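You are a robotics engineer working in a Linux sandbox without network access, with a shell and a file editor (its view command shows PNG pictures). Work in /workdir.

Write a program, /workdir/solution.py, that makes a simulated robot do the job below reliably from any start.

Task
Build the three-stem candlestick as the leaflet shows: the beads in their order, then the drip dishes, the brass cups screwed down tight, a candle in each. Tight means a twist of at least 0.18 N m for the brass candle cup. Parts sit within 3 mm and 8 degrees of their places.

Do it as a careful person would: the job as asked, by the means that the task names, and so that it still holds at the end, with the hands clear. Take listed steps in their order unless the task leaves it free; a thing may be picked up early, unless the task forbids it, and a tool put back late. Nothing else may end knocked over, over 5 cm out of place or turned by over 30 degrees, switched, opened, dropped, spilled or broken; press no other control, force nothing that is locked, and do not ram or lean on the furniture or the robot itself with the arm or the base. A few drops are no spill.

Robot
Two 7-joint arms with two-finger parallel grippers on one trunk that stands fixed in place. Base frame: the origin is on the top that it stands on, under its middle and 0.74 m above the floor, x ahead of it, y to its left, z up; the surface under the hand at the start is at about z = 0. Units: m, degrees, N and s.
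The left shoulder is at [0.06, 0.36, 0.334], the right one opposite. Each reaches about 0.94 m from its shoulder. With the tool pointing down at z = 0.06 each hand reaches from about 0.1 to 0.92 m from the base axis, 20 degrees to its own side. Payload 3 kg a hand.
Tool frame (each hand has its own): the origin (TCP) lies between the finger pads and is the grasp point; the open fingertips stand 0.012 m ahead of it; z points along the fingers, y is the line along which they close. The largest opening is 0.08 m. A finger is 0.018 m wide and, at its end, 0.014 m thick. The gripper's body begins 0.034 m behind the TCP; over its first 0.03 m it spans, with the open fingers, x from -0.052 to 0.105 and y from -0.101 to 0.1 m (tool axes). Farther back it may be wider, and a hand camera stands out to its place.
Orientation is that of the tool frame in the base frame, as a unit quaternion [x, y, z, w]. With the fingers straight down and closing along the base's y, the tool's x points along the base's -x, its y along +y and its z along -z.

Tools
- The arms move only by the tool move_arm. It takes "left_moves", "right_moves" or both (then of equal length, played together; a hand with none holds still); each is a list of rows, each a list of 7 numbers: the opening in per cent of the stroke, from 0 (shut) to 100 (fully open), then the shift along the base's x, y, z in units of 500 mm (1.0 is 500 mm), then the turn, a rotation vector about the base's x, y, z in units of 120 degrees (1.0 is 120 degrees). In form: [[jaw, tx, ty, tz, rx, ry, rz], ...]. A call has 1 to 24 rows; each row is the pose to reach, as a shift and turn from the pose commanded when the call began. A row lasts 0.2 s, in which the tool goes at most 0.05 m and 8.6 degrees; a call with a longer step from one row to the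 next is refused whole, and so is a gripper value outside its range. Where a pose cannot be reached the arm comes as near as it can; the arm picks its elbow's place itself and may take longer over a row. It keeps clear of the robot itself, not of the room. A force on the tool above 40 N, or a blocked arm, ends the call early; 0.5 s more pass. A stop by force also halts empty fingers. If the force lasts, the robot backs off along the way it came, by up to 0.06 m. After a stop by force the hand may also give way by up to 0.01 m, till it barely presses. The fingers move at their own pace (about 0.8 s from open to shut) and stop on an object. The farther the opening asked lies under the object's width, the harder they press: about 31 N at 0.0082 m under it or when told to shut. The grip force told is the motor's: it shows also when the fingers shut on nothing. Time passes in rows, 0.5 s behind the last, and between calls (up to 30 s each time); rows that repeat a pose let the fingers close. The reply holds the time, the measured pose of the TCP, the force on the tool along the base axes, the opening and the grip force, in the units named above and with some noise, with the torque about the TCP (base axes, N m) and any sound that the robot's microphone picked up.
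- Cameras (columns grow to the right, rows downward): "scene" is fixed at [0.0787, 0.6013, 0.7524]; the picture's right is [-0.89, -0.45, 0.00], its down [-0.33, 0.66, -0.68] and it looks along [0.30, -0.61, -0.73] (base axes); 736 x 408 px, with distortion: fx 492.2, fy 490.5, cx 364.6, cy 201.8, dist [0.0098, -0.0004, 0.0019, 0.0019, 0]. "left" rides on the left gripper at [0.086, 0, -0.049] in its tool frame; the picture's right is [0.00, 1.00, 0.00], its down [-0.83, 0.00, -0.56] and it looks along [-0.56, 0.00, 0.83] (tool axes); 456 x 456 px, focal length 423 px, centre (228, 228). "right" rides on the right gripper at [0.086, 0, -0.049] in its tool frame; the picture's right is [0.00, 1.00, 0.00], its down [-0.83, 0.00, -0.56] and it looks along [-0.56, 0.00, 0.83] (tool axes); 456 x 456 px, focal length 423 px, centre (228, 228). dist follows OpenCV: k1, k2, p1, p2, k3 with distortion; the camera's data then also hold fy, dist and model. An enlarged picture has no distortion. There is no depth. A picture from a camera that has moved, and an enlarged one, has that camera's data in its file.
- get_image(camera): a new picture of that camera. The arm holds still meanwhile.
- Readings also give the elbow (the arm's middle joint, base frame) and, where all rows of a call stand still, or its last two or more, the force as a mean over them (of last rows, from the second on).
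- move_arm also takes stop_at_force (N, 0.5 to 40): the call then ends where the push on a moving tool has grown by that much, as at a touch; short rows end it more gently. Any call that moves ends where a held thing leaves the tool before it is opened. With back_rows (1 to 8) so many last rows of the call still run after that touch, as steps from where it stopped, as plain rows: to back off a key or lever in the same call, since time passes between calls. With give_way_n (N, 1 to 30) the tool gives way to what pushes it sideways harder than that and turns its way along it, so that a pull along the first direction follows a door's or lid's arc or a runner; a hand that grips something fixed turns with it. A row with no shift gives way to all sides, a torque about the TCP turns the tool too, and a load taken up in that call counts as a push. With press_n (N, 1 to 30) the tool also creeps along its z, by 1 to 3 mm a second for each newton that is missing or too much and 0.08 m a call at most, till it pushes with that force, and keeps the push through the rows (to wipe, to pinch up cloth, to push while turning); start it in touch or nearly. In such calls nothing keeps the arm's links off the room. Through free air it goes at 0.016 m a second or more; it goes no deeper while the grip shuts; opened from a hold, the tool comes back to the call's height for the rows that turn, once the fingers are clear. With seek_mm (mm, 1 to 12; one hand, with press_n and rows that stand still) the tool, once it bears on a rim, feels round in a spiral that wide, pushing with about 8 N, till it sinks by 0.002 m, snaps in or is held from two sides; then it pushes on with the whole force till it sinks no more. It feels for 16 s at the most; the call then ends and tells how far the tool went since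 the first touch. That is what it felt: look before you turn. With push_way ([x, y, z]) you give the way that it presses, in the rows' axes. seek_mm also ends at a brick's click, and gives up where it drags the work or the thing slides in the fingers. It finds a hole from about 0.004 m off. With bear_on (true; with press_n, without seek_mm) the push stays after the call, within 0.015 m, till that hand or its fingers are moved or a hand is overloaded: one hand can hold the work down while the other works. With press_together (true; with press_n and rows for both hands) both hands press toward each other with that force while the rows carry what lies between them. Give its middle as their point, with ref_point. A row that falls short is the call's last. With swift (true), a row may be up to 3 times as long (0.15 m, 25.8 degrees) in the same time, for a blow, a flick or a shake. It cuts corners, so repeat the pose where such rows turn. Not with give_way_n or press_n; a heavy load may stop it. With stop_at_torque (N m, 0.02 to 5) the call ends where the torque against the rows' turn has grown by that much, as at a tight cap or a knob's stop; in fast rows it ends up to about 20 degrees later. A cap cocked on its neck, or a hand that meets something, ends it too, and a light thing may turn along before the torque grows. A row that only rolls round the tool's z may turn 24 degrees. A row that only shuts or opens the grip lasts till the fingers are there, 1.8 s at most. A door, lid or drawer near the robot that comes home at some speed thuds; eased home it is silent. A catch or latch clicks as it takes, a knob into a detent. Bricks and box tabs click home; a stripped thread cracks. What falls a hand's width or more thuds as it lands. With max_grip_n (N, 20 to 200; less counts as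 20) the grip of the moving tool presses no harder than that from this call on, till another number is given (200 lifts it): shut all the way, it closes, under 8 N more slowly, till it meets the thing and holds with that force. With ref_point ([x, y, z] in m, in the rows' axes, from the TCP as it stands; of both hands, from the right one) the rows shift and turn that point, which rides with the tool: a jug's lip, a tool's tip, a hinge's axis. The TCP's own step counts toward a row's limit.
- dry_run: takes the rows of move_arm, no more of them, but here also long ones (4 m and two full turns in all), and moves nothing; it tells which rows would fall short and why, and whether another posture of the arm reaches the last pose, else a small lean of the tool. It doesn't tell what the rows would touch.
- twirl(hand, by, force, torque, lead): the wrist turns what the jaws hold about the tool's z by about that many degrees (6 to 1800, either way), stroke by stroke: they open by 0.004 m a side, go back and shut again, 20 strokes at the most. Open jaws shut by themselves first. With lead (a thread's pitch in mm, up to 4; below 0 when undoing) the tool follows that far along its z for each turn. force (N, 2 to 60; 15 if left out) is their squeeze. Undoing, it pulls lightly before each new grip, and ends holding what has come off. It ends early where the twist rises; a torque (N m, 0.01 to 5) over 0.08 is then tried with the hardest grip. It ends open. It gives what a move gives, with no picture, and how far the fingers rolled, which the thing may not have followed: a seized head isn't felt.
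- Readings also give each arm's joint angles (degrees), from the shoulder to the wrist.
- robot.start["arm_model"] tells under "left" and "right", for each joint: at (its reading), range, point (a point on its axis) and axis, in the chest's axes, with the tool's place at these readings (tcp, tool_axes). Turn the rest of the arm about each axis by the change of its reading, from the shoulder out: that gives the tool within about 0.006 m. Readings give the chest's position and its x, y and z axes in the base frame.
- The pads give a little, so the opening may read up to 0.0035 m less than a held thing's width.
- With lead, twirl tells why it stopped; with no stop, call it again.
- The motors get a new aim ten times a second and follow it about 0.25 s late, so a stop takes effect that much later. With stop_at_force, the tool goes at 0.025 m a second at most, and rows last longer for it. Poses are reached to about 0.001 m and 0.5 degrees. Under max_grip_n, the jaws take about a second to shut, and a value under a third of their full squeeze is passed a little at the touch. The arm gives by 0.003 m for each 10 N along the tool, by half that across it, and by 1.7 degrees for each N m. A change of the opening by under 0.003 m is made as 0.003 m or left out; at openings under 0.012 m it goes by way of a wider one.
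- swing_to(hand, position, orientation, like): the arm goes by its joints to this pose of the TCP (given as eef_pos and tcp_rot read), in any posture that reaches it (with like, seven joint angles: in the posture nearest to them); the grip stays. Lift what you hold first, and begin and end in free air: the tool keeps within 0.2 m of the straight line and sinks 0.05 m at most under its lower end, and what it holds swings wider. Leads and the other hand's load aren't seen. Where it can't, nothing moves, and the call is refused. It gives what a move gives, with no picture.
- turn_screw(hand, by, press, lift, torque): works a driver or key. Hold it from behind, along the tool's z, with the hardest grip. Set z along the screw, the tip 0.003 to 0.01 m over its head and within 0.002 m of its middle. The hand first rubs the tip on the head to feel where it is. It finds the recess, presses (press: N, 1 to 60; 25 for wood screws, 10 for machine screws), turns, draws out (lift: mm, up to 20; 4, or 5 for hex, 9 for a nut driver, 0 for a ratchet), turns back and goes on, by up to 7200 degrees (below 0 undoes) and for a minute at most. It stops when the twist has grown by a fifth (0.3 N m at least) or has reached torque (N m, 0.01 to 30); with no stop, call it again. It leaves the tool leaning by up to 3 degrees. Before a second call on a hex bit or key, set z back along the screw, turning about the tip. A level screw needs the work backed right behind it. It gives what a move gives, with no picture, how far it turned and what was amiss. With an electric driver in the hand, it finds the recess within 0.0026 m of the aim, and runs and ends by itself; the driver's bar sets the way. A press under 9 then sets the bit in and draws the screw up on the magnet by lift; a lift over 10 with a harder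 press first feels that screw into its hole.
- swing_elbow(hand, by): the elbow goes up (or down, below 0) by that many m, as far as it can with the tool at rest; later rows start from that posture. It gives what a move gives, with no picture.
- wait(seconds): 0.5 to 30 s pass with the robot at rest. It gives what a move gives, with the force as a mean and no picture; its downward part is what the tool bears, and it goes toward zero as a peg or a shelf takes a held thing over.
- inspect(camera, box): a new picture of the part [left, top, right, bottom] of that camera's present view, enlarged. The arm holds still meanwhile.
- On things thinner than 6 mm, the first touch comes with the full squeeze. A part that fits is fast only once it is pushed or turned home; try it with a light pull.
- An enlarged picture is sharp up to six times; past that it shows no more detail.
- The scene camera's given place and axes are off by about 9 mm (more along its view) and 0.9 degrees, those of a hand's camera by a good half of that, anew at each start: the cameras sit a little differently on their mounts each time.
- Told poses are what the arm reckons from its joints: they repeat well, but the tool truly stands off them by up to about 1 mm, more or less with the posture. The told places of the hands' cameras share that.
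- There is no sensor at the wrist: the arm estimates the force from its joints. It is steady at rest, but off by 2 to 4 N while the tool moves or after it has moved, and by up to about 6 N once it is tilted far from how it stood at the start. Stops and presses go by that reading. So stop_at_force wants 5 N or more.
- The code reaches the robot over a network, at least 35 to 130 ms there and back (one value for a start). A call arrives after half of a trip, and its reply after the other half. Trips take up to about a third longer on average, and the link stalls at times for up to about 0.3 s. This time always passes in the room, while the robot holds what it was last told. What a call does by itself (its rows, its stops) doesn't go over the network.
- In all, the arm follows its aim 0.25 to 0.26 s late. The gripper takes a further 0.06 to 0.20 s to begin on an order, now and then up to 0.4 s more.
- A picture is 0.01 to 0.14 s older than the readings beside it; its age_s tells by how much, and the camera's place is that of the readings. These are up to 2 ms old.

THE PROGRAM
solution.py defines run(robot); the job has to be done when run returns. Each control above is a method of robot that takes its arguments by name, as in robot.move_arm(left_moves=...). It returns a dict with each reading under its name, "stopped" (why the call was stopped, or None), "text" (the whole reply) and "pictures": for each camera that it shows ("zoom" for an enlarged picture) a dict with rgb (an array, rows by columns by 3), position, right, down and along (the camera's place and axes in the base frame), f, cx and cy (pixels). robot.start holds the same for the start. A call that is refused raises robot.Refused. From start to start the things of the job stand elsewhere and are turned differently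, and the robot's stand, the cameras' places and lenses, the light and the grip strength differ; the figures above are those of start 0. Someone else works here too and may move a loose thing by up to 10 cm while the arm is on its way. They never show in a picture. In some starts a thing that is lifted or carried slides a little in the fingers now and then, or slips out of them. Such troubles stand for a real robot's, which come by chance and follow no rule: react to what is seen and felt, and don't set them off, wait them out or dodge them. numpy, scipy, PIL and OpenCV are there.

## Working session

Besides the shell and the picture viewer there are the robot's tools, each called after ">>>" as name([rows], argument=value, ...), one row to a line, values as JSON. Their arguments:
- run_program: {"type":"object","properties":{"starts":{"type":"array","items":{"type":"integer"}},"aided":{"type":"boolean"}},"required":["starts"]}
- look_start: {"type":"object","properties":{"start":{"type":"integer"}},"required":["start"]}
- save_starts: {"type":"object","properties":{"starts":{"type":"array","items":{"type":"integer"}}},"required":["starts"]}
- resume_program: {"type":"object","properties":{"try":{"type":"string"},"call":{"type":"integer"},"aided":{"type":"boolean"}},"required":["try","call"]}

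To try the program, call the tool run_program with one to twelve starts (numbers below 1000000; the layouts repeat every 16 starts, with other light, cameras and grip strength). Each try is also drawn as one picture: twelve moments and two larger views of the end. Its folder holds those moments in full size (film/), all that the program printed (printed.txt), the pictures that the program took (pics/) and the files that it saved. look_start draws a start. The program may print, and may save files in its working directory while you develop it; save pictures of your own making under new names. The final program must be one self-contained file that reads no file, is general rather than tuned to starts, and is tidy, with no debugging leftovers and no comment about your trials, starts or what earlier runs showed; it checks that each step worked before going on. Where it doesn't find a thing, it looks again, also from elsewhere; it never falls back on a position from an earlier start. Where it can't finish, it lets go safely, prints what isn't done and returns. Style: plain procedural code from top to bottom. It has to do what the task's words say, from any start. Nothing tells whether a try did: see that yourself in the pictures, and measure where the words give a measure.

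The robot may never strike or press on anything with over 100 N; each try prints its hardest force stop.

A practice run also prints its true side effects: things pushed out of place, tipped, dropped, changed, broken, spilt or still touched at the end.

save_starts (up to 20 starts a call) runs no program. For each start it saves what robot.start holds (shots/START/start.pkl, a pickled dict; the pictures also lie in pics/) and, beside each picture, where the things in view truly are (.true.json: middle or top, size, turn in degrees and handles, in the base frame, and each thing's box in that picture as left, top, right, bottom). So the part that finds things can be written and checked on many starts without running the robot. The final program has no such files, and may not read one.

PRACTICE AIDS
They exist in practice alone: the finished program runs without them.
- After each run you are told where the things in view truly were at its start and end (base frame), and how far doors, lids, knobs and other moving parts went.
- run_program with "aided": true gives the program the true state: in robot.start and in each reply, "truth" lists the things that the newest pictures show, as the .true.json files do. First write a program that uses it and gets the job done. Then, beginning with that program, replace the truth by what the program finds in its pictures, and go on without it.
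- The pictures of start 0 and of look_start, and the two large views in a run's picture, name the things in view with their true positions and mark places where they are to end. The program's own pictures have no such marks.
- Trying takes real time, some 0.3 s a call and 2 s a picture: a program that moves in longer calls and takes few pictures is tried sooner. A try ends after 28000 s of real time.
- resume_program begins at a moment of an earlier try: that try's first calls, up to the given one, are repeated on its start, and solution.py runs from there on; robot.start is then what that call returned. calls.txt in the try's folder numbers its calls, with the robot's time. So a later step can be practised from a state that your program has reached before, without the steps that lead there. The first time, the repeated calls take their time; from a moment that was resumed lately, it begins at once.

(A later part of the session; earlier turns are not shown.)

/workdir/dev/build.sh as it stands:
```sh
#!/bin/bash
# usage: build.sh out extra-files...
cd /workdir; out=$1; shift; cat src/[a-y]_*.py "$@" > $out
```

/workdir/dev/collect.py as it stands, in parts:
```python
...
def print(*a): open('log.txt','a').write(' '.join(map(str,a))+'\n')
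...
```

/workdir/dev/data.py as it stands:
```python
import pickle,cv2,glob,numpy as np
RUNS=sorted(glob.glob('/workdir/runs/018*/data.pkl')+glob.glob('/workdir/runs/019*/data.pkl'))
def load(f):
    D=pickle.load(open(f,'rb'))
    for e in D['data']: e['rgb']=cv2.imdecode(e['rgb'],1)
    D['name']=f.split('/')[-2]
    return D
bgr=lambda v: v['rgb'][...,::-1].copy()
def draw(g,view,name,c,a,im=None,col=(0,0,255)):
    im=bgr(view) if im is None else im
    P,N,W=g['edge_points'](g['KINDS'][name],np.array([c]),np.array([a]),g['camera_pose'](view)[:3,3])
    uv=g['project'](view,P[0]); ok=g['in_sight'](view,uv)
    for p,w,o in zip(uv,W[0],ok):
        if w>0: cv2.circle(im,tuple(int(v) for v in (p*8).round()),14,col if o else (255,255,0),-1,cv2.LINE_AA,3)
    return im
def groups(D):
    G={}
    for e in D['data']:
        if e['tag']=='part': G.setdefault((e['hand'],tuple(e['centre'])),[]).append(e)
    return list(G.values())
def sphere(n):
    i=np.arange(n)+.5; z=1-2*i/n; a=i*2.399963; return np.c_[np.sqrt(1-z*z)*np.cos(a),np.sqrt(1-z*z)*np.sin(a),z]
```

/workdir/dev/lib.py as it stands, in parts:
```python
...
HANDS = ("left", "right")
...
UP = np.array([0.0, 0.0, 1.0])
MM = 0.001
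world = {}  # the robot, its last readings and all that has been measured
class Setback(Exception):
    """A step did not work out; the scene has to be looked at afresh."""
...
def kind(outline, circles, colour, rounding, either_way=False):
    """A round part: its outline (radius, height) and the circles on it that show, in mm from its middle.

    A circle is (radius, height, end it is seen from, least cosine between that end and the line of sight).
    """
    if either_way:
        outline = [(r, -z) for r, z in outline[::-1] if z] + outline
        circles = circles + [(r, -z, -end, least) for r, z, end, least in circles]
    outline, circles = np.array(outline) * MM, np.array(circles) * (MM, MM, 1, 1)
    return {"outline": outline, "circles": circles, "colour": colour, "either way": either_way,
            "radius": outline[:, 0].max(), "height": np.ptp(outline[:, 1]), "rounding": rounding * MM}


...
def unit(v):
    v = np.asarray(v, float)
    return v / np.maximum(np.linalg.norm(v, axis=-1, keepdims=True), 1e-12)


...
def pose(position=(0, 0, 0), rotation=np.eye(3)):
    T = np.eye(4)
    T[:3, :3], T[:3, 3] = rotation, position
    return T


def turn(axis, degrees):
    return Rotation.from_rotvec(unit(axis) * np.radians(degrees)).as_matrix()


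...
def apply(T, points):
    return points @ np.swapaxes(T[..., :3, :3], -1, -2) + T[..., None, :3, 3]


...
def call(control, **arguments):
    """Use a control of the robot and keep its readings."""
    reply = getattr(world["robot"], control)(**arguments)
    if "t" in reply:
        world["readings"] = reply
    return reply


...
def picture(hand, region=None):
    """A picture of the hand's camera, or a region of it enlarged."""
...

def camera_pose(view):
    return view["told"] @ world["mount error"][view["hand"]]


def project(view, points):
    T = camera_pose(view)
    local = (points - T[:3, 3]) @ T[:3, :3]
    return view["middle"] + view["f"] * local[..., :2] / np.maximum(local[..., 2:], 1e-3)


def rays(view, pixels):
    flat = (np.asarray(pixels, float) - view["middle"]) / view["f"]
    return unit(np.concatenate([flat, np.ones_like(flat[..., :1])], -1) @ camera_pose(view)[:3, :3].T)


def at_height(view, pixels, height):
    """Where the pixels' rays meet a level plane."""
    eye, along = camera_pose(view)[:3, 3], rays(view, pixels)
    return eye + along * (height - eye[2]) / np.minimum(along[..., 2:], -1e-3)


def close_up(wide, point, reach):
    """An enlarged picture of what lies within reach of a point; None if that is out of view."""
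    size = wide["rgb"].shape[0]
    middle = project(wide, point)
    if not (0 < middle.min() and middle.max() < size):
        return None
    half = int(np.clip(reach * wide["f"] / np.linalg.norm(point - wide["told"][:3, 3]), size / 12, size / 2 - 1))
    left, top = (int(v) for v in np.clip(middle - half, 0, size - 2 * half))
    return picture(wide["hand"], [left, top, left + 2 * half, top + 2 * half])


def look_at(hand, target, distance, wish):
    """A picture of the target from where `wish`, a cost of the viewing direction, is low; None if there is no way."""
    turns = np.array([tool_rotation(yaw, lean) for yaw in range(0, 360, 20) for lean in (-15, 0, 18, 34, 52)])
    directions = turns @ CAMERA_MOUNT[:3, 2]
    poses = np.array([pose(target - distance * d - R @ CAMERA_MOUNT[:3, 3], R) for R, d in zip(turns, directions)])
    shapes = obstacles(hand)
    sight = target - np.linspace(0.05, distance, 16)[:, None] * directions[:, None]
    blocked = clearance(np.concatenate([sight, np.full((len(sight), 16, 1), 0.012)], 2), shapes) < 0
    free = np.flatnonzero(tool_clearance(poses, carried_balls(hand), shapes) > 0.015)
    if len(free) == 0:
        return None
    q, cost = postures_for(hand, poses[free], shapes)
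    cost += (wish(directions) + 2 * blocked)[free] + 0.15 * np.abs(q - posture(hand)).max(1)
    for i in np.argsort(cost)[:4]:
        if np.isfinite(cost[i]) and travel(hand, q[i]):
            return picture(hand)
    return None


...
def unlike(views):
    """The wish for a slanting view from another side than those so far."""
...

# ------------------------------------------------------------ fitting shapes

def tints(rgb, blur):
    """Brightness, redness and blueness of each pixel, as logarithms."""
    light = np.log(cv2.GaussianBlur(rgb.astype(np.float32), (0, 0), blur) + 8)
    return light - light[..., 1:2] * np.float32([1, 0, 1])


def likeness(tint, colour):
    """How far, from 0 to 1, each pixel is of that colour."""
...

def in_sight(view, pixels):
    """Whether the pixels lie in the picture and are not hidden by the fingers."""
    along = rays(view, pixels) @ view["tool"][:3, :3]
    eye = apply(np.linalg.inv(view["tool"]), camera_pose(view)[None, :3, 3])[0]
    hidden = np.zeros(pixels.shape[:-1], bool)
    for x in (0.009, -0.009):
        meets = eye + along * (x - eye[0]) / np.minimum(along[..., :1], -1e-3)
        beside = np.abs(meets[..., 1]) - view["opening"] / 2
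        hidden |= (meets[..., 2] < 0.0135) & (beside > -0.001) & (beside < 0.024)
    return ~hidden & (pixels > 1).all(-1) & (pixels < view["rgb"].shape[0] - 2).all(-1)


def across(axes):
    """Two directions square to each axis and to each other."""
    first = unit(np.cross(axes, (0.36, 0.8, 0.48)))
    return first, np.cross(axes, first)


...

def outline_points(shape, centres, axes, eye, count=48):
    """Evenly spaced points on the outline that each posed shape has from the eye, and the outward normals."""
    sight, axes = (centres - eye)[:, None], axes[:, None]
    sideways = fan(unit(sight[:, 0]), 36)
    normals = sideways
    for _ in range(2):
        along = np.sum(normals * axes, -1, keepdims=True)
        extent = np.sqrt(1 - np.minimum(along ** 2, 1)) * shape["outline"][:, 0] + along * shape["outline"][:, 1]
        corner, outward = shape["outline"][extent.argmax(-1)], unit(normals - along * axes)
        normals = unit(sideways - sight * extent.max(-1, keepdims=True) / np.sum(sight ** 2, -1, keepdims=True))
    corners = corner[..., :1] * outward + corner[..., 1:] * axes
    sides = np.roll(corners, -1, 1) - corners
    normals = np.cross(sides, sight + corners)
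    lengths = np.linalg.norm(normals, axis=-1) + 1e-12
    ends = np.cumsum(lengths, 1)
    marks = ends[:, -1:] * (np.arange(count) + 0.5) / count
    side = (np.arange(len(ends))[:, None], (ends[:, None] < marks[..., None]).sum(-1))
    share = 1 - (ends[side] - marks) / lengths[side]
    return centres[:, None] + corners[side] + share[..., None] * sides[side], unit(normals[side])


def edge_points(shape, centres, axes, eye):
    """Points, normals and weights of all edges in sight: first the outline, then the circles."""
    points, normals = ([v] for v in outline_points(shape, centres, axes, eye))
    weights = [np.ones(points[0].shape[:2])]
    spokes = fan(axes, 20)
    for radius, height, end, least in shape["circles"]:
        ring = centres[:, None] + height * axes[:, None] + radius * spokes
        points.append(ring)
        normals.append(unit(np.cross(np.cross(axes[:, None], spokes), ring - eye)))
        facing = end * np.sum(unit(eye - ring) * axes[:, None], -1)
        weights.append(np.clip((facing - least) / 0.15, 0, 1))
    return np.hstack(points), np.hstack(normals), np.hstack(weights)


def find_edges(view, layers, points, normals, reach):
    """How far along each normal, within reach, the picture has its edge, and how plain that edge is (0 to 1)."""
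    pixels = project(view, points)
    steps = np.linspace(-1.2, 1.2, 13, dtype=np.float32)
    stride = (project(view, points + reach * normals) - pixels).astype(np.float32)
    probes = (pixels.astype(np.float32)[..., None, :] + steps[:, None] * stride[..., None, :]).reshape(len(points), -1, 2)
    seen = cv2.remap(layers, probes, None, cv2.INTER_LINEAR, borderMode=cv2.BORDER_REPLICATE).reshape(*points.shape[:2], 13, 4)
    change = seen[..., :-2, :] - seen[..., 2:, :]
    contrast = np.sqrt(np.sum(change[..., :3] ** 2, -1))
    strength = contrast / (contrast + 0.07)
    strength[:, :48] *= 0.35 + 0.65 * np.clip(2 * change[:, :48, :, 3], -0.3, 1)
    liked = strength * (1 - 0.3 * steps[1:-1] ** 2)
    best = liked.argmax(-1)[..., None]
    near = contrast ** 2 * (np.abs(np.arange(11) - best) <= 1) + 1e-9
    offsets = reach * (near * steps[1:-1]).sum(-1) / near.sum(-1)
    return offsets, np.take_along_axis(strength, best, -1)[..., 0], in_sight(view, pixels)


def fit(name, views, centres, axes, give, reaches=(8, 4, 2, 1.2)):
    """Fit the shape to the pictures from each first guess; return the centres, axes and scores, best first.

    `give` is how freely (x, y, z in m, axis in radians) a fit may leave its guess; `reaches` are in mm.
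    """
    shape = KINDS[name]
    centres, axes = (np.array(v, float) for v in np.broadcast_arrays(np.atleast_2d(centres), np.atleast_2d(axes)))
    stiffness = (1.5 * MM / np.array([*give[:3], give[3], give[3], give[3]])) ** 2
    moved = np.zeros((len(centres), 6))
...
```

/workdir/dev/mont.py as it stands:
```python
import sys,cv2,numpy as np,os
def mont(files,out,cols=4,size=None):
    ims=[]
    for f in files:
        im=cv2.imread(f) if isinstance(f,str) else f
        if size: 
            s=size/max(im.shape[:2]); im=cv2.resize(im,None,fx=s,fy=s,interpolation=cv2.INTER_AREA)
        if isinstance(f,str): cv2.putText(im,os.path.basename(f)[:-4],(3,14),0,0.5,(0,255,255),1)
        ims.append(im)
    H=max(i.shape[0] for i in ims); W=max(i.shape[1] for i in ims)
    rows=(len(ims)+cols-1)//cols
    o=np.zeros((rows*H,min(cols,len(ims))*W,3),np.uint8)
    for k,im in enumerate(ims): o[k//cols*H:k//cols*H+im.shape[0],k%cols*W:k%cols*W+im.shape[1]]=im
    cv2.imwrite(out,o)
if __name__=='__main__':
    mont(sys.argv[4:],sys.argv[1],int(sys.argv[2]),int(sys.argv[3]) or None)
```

View /workdir/view/a.png

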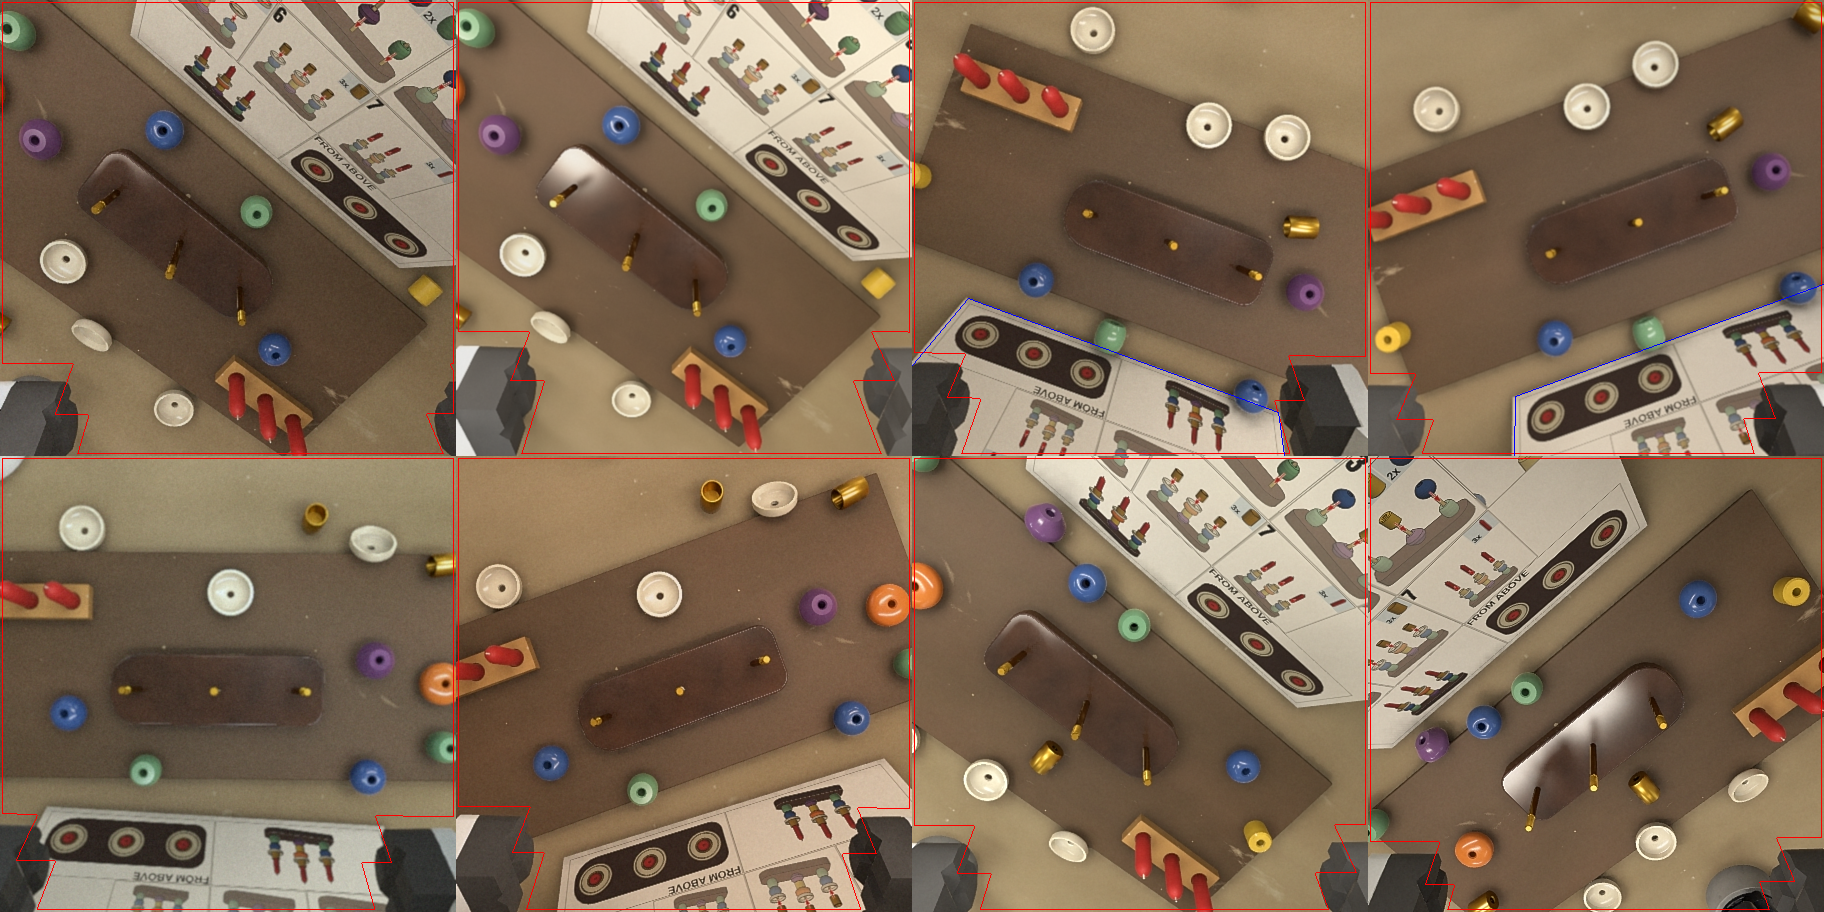

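View /workdir/view/b.png

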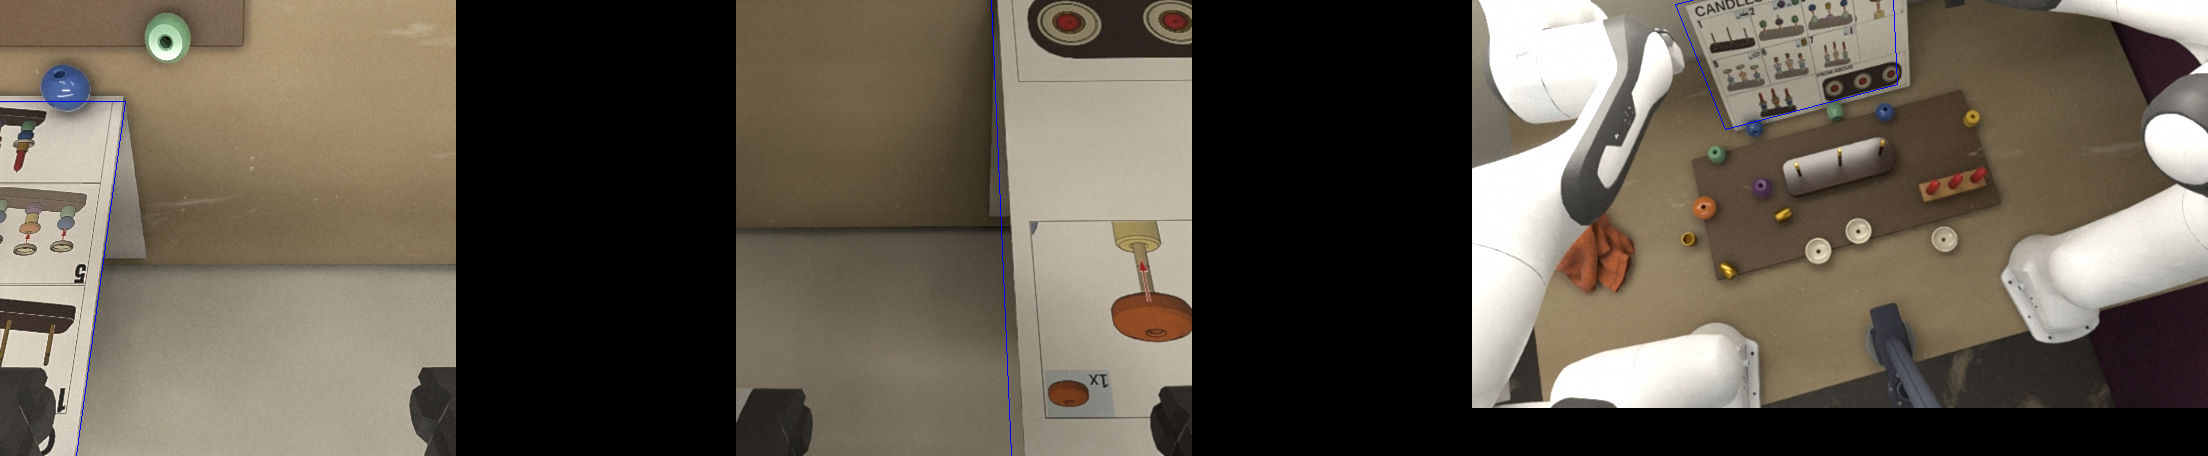

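```bash
cd /workdir && cat > src/b_const.py <<'E'

FULL_OPENING = 0.08
FAR_ENOUGH = 0.03   # gaps beyond this count as free
SWING_ROOM = 0.02   # room kept while the arm swings
READY = (0, -35, 0, 135, 0, 80, 0)    # joint angles, degrees
PARKED = (0, -80, 0, 120, 0, 80, 0)
CAMERA_MOUNT = np.array([[0, -0.829, -0.5592, 0.086], [1, 0, 0, 0], [0, -0.5592, 0.829, -0.049], [0, 0, 0, 1]])

BOARD_HALF = (0.14, 0.32, 0.012)
LEAFLET_HALF_WIDTH = 0.21
STAND_HALF = (0.04, 0.118, 0.042)
TIPS = np.array([(0, -0.09, 0.122), (0, 0, 0.14), (0, 0.09, 0.122)])  # the stems' tops, from the stand's middle
E
cat > src/b_kinds.py <<'E'


def kind(colour, outline, circles, rounding=1, either_way=False, shown_from=-100):
    """A round part: its outline (radius, height) and the circles on it that show, in mm from its middle.

    A circle is (radius, height, end it is seen from, least cosine between that end and the line of sight).
    """
    if either_way:
        top = outline[-1][1]
        circles = circles + [(6.2, top, 1, 0.25), (4.7, top - 1.5, 1, 0.6)]
        circles += [(r, -z, -end, least) for r, z, end, least in circles]
        outline = [(r, -z) for r, z in outline[::-1] if z] + outline
    outline, circles = np.array(outline) * MM, np.array(circles) * (MM, MM, 1, 1)
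    return {"outline": outline, "circles": circles, "colour": colour, "either way": either_way,
            "radius": outline[:, 0].max(), "height": np.ptp(outline[:, 1]), "rounding": rounding * MM,
            "shown from": shown_from * MM}


KINDS = {
    "green": kind("green", [(18, 0), (17.9, 5), (16.5, 11.5), (13.2, 17)], [(13.3, 17, 1, 0.1)], 5, True),
    "blue": kind("blue", [(20.9, 0), (20.2, 4), (18.6, 8), (15.6, 12), (10.6, 16)], [], 12, True),
    "purple": kind("purple", [(22, 0), (21.5, 4.2), (12.1, 16)], [(12.1, 16, 1, 0.1)], 12, True),
    "yellow": kind("yellow", [(15, 0), (15, 13), (13, 15)], [(13.4, 15, 1, 0.1)], 2, True),
    "orange": kind("orange", [(25, 0), (24.5, 4.6), (21, 8.6), (16, 11)], [], 8, True),
    "dish": kind("white", [(17.5, -8), (22.5, -5), (27, -0.6), (27, 8)],
                 [(27, 8, 1, 0.1), (24, 8, 1, 0.1), (4.5, -3.2, 1, 0.55), (5.5, -8, -1, 0.2)], 2),
    "cup": kind("yellow", [(13, -17), (13.4, -16), (13.4, 15.5), (12.9, 17)],
                [(11.5, 17, 1, 0.15), (12.9, 17, 1, 0.15), (5, -17, -1, 0.2), (13, -17, -1, 0.15)]),
    "candle": kind("red", [(9.8, -41), (9.8, 28), (7.8, 35), (2.5, 41)], [], 2, shown_from=-17),
    "tip": kind("yellow", [(4, -19.7), (4, -1), (3, 0)], [(3, 0, 1, 0.1)]),
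}

# Typical colours as (log red/green, log blue/green).
COLOURS = {
    "green": [(-0.24, -0.3)], "blue": [(-0.24, 0.36)], "purple": [(0.38, 0.34)], "red": [(1.1, -0.17)],
    "orange": [(0.55, -0.72), (0.8, -1.05)], "yellow": [(0.08, -0.68), (0.22, -0.95), (0.42, -1.4)],
    "plain": [(0.0, -0.03), (0.1, -0.2), (0.17, -0.32), (0.32, -0.2), (0.29, -0.47)],
}
E
sed -i 's/np.array(circles) \* (MM, MM, 1, 1)/np.reshape(circles, (-1, 4)) * (MM, MM, 1, 1)/' src/b_kinds.py
python - <<'E'
s=open('/workdir/src/g_fit.py').read()
a=s.index('def in_sight'); b=s.index('def across')
s=s[:a]+'''def in_sight(view, pixels):
    """Whether the pixels lie in the picture and are not hidden by the fingers."""
    along = rays(view, pixels) @ view["tool"][:3, :3]
    eye = apply(np.linalg.inv(view["tool"]), camera_pose(view)[None, :3, 3])[0]
    hidden = np.zeros(pixels.shape[:-1], bool)
    for x in np.linspace(-0.009, 0.009, 5):
        meets = eye + along * (x - eye[0]) / np.minimum(along[..., :1], -1e-3)
        beside = np.abs(meets[..., 1]) - view["opening"] / 2
        hidden |= (meets[..., 2] < 0.0135) & (beside > view["leeway"]) & (beside < 0.024)
    return ~hidden & (pixels > 1).all(-1) & (pixels < np.array(view["rgb"].shape[1::-1]) - 2).all(-1)


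'''.replace('view["leeway"]','-0.001')+s[b:]
s=s.replace('''def edge_points(shape, centres, axes, eye):''','''def edge_points(shape, centres, axes, eye):''')
a=s.index('def fit(')
s=s[:a]+'''def fit(name, views, centres, axes, give, reaches, shown_from=None):
    """Fit the shape to the pictures from each first guess; return the best centre and axis, and their score.

    `give` is how freely (x, y, z in m, axis in radians) a fit may leave its guess; `reaches` are in mm.
    Edges lower on the part than `shown_from` count as hidden.
    """
    shape = KINDS[name]
    shown_from = shape["shown from"] if shown_from is None else shown_from
    centres, axes = (np.array(v, float) for v in np.broadcast_arrays(np.atleast_2d(centres), np.atleast_2d(axes)))
    give = np.array([*give[:3], give[3], give[3], give[3]])
    stiffness, moved = (1.5 * MM / give) ** 2, np.zeros((len(centres), 6))
    for reach in np.array(reaches) * MM:
        stacks = []
        for view in views:
            scale = view["f"] / np.linalg.norm(centres[0] - view["told"][:3, 3])
            tint = tints(view["rgb"], max(0.6, 0.13 * reach * scale))
            stacks.append(np.dstack([tint, likeness(tint, shape["colour"])]).astype(np.float32))
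        for _ in range(3):
            normal_matrix, pull, support, counted = np.diag(stiffness), -stiffness * moved, 0, 0
            for view, layers in zip(views, stacks):
                points, normals, weights = edge_points(shape, centres, axes, camera_pose(view)[:3, 3])
                offsets, strength, seen = find_edges(view, layers, points, normals, reach)
                seen &= np.sum((points - centres[:, None]) * axes[:, None], -1) > shown_from
                agreement = strength / (1 + (offsets / max(0.4 * reach, 0.7 * MM)) ** 2) - 0.3
                support, counted = support + (weights * seen * agreement).sum(1), counted + seen[:, :RIM].sum(1)
                weights = weights * seen * strength ** 2 / (1 + (offsets / (0.5 * reach)) ** 2)
                slopes = np.concatenate([normals, np.cross(points - centres[:, None], normals)], -1)
                normal_matrix = normal_matrix + np.swapaxes(slopes * weights[..., None], 1, 2) @ slopes
                pull = pull + np.sum(slopes * (weights * offsets)[..., None], 1)
            step = np.linalg.solve(normal_matrix + np.diag([0.1] * 3 + [3e-5] * 3), pull[..., None])[..., 0]
            centres, axes, moved = centres + step[:, :3], unit(axes + np.cross(step[:, 3:], axes)), moved + step
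        scores = support / np.maximum(counted, 24) - 0.02 * np.sum((moved / give) ** 2, 1)
        keep = np.argsort(-scores)[:max(len(scores) // 3, 16)]
        centres, axes, moved, scores = centres[keep], axes[keep], moved[keep], scores[keep]
    return centres[0], axes[0], scores[0]
'''
s=s.replace('def outline_points(shape, centres, axes, eye, count=48):','def outline_points(shape, centres, axes, eye):').replace('(np.arange(count) + 0.5) / count','(np.arange(RIM) + 0.5) / RIM').replace('strength[:, :48]','strength[:, :RIM]').replace('change[:, :48, :, 3]','change[:, :RIM, :, 3]')
s=s.replace('# ------------------------------------------------------------ fitting shapes\n','# ------------------------------------------------------------ fitting shapes\n\nRIM = 48  # points on an outline\n\n')
open('/workdir/src/g_fit.py','w').write(s)
E
cat > src/h_find.py <<'E'


# -------------------------------------------------------- finding the things

def spots(view, colour, radius):
    """The pixels where a patch of that colour and about that radius stands out, the plainest first."""
    layer = likeness(tints(view["rgb"], 0.7), colour).astype(np.float32)
    size = radius * view["f"] / np.linalg.norm(at_height(view, view["middle"], 0.05) - view["told"][:3, 3])
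    contrast = cv2.GaussianBlur(layer, (0, 0), 0.6 * size) - cv2.GaussianBlur(layer, (0, 0), 1.6 * size)
    peaks = (contrast > 0.12) & (contrast == cv2.dilate(contrast, np.ones((2 * int(size) + 1,) * 2)))
    pixels = np.argwhere(peaks)[np.argsort(-contrast[peaks]), ::-1].astype(float)
    return pixels[in_sight(view, pixels)]


def tips(stand=None):
    return apply(world["stand"] if stand is None else stand, TIPS)


def guess_stand(view):
    """The stand's pose from three brass spots in a row; None if the picture shows none."""
    pixels = spots(view, "yellow", 4.5 * MM)[:60]
    outer, middle = (at_height(view, pixels, height - 0.007)[:, :2] for height in TIPS[:2, 2])
    span, centre = outer[:, None] - outer, (outer[:, None] + outer) / 2
    misfit = np.abs(np.linalg.norm(span, axis=-1) - np.ptp(TIPS[:, 1])) + (span[..., 1] <= 0)
    misfit += np.linalg.norm(centre[:, :, None] - middle, axis=-1).min(-1, initial=1)
    best = (0.25, None)
    for pair in np.argwhere(misfit < 0.016):
        yaw = np.degrees(np.arctan2(*(span[tuple(pair)] * (-1, 1))))
        stand = pose((*centre[tuple(pair)], 0), turn(UP, yaw))
        score = np.mean([find_tip(crop(view, tip, 0.04), tip, 0.006)[1] for tip in tips(stand)])
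        best = max(best, (score, stand), key=lambda entry: entry[0])
    return best[1]


def around(point, reach, step):
    ticks = np.arange(-reach, reach + step / 2, step)
    return point + np.array([(x, y, 0) for x in ticks for y in ticks])


def find_tip(view, expected, reach, shown_from=None):
    """Where, at its known height, a stem's tip is; and the score."""
    if view is None:
        return expected, 0.0
    centre, _, score = fit("tip", [view], around(expected, reach, 0.004), UP, (0.02, 0.02, 1e-5, 1e-4), (3, 1.5, 0.8), shown_from)
    return centre, score


def adjust_camera(hand, sightings):
    """Fit how the camera sits on its hand, and where the stand is, to the tips as seen; return the misses."""
    stand = world["stand"]

    def misses(x):
        world["mount error"][hand] = pose(x[:3] * MM, Rotation.from_rotvec(x[3:6], degrees=True).as_matrix())
        world["stand"] = stand @ pose((*(x[6:8] * MM), 0), turn(UP, x[8]))
        off = [(project(view, tips()[stem]) - pixel) * np.linalg.norm(tips()[stem] - view["told"][:3, 3]) / view["f"]
               for view, stem, pixel in sightings]
        return np.concatenate([np.ravel(off) / (0.4 * MM), x / (4, 4, 4, 0.5, 0.5, 0.5, 50, 50, 20)])

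    return np.linalg.norm(misses(least_squares(misses, np.zeros(9), loss="soft_l1").x)[:-9].reshape(-1, 2), axis=1) * 0.4 * MM


def calibrate(hand):
    """Look at the stems' tips from several sides until they agree."""
    views, sightings = [], []
    for distance in (0.3, 0.26, 0.3, 0.26, 0.34, 0.28, 0.32, 0.24):
        wide = look_at(hand, tips()[1] - 0.02 * UP, distance, unlike(views))
        if wide is None:
            continue
        views.append(wide)
        reach = 0.024 if len(views) < 4 else 0.012
        for stem, tip in enumerate(tips()):
            view = close_up(wide, tip, reach + 0.012)
            centre, score = find_tip(view, tip, reach)
            if score > 0.35:
                sightings.append((view, stem, project(view, centre)))
        agreeing = np.sum(adjust_camera(hand, sightings) < 0.8 * MM) if sightings else 0
        if len(views) >= 5 and agreeing >= max(12, 0.75 * len(sightings)):
            return
    raise Setback(f"the {hand} camera could not make out the stems")


def top_map(views, height):
    """The tints of a level plane, pieced together from the pictures, and the points that they lie at."""
    points = np.dstack(np.meshgrid(np.arange(0, 0.75, 0.002), np.arange(-0.65, 0.65, 0.002), [height], indexing="ij"))
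    total, count = 0, 0
    for view in views:
        pixels = project(view, points).astype(np.float32)
        seen = in_sight(view, pixels)[..., None]
        total, count = total + seen * cv2.remap(tints(view["rgb"], 0.7), pixels, None, cv2.INTER_LINEAR), count + seen
    tint = total / np.maximum(count, 1)
    return np.where(count > 0, tint, np.median(tint[count[..., 0] > 0], 0)), points


def find_outline(layer, points, inside):
    """The pose at which an outline has the layer highest just within and lowest just without; and that contrast."""
    cells = np.dstack(np.meshgrid(*[np.arange(-180, 181) * 0.002] * 2, [0], indexing="ij"))
    best = (-np.inf, None)
    for yaw in np.arange(-15, 15.1, 1):
        depth = inside(cells @ turn(UP, yaw))
        within, without = (depth > 0) & (depth < 0.01), (depth <= 0) & (depth > -0.01)
        contrast = cv2.filter2D(layer.astype(np.float32), -1, np.float32(within / within.sum() - without / without.sum()))
        at = np.unravel_index(contrast.argmax(), contrast.shape)
        best = max(best, (contrast[at], pose(points[at] * (1, 1, 0), turn(UP, yaw))), key=lambda entry: entry[0])
    return best[::-1]


def measure_room(views):
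    """Find the board and the leaflet's foot, and from them the room that the arms have."""
    tint, points = top_map(views, BOARD_HALF[2])
    board, board_contrast = find_outline(-tint[..., 1], points, lambda p: (BOARD_HALF[:2] - np.abs(p[..., :2])).min(-1))
    tint, points = top_map(views, 0.003)
    paper = np.clip(tint[..., 2] - tint[..., 0], -0.7, 0) * (points[..., 0] > board[0, 3]) - 0.5 * (points[..., 0] <= board[0, 3])
    leaflet, leaflet_contrast = find_outline(paper, points, lambda p: np.where(
        p[..., 0] < 0.03, np.minimum(p[..., 0], LEAFLET_HALF_WIDTH - np.abs(p[..., 1])), 1))
    return board, board_contrast, leaflet, leaflet_contrast
E
python - <<'E'
s=open('/workdir/src/f_view.py').read()
a=s.index('def close_up'); b=s.index('def look_at')
s=s[:a]+'''def region_about(view, point, reach):
    """The square of the picture that holds what lies within reach of a point; None if the point is out of view."""
    size, middle = view["rgb"].shape[0], project(view, point)
    if not in_sight(view, middle):
        return None
    half = int(np.clip(reach * view["f"] / np.linalg.norm(point - view["told"][:3, 3]), size / 12, size / 2 - 1))
    left, top = (int(v) for v in np.clip(middle - half, 0, size - 2 * half))
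    return [left, top, left + 2 * half, top + 2 * half]


def close_up(view, point, reach):
    region = region_about(view, point, reach)
    return region and picture(view["hand"], region)


def crop(view, point, reach):
    region = region_about(view, point, reach)
    return region and {**view, "rgb": view["rgb"][region[1]:region[3], region[0]:region[2]], "middle": view["middle"] - region[:2]}


'''+s[b:]
s=s.replace('''            return picture(hand)
    return None''','''            return steady_picture(hand)
    return None''').replace('''def camera_pose(view):''','''def steady_picture(hand):
    call("wait", seconds=0.5)
    return picture(hand)


def camera_pose(view):''')
open('/workdir/src/f_view.py','w').write(s)
E
cat > dev/t7.py <<'E'
from data import *
import time
exec(open('dev/lib.py').read())
np.set_printoptions(precision=3,suppress=True,linewidth=200)
cal=pickle.load(open('dev/cal.pkl','rb'))
yaw=lambda T: round(np.degrees(np.arctan2(T[1,0],T[0,0])),1)
for f in RUNS:
    D=load(f); b=D['base']; world['mount error']={h:np.eye(4) for h in HANDS}; t=time.time()
    o=[]
    for e in D['data']:
        if e['tag']=='cal' and len(o)<8 or e['tag']=='survey' and np.hypot(*(e['told'][:2,3]-b[:2]))<.16:
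            T=guess_stand(e); o.append(None if T is None else (int(np.linalg.norm(T[:3,3]-b)*1000),int(yaw(T))))
    print(D['name'],o,round(time.time()-t,1)); t=time.time()
    world['mount error']=cal[D['name']]
    B,bc,L,lc=measure_room([e for e in D['data'] if e['tag']=='survey' and e['hand']=='left'])
    print('    board',B[:2,3]-b[:2],yaw(B),round(bc,2),'leaflet',L[:2,3]-b[:2],yaw(L),round(lc,2),round(time.time()-t,1))
E
dev/build.sh dev/lib.py; python dev/t7.py
```

```text
018_start13 [(8, -2), (4, 0), (9, -3), (8, 0), None, None, (6, 0), (8, 1)] 2.5
    board [-0.031  0.   ] 1.0 0.22 leaflet [ 0.137 -0.026] 0.0 0.21 2.6
019_start18 [None, (5, 0), (7, 0), (6, 1), (8, 0), None, None, (9, 0)] 2.3
    board [-0.031 -0.002] 0.0 0.19 leaflet [ 0.153 -0.002] 0.0 0.16 2.9
019_start21 [None, None, (5, 0), None, (10, 0), None, None, (4, 0)] 2.6
    board [-0.033  0.002] 0.0 0.23 leaflet [ 0.155 -0.002] -3.0 0.21 2.5
019_start23 [(6, 0), (7, 0), (3, 1), (3, -1), None, (6, 0), (6, -2), (6, -3)] 2.7
    board [-0.033  0.   ] 1.0 0.22 leaflet [0.151 0.002] 0.0 0.21 2.7
019_start24 [None, None, (5, 0), (10, -3), (10, -2), (3, 0), None, None, None] 2.5
    board [-0.031 -0.002] 1.0 0.21 leaflet [ 0.153 -0.004] 0.0 0.18 2.7
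019_start26 [None, (11, 0), (8, 0), (5, -2), (12, 0), None, None, (2, 2)] 1.9
    board [-0.033 -0.002] 1.0 0.19 leaflet [ 0.151 -0.004] 0.0 0.19 2.6
019_start27 [None, None, None, (6, 0), None, (5, 1), None, None] 1.5
    board [-0.031  0.002] 0.0 0.22 leaflet [ 0.143 -0.008] -1.0 0.22 2.5
019_start30 [None, (3, 0), (12, 0), (5, -1), (2, 0), None, None, (0, 0)] 2.6
    board [-0.031  0.   ] 1.0 0.22 leaflet [ 0.155 -0.008] 0.0 0.21 3.0
```

```bash
cd /workdir && cat > dev/v6.py <<'E'
from data import *
from mont import mont
exec(open('dev/lib.py').read())
ims=[]
for f in RUNS[1::2]+RUNS[6:7]:
    D=load(f); b=D['base']; world['mount error']={h:np.eye(4) for h in HANDS}
    for e in [e for e in D['data'] if e['tag']=='survey'][:1]+[e for e in D['data'] if e['tag']=='cal'][3:4]:
        im=bgr(e)
        for p in spots(e,'yellow',.0045)[:60]: cv2.circle(im,tuple(int(v) for v in p),5,(0,0,255))
        L=(likeness(tints(e['rgb'],.7),'yellow')*255).astype(np.uint8)
        print([round(find_tip(crop(e,t,.04),t,.012)[1],2) for t in tips(pose(b))])
        ims+=[im,cv2.cvtColor(L,cv2.COLOR_GRAY2BGR)]
mont(ims[:16],'view/a.png',4,400)
E
python dev/v6.py
```

```text
[np.float64(0.17), np.float64(0.25), np.float64(0.19)]
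[np.float64(0.2), np.float64(0.29), np.float64(0.4)]
[np.float64(0.13), np.float64(0.15), np.float64(0.21)]
[np.float64(0.34), np.float64(0.28), np.float64(0.22)]
[np.float64(0.18), np.float64(0.27), np.float64(0.19)]
[np.float64(0.16), np.float64(0.29), np.float64(0.35)]
[np.float64(0.15), np.float64(0.28), np.float64(0.23)]
[np.float64(0.2), np.float64(0.31), np.float64(0.37)]
[np.float64(0.12), np.float64(0.24), np.float64(0.19)]
[np.float64(0.15), np.float64(0.23), np.float64(0.46)]
```

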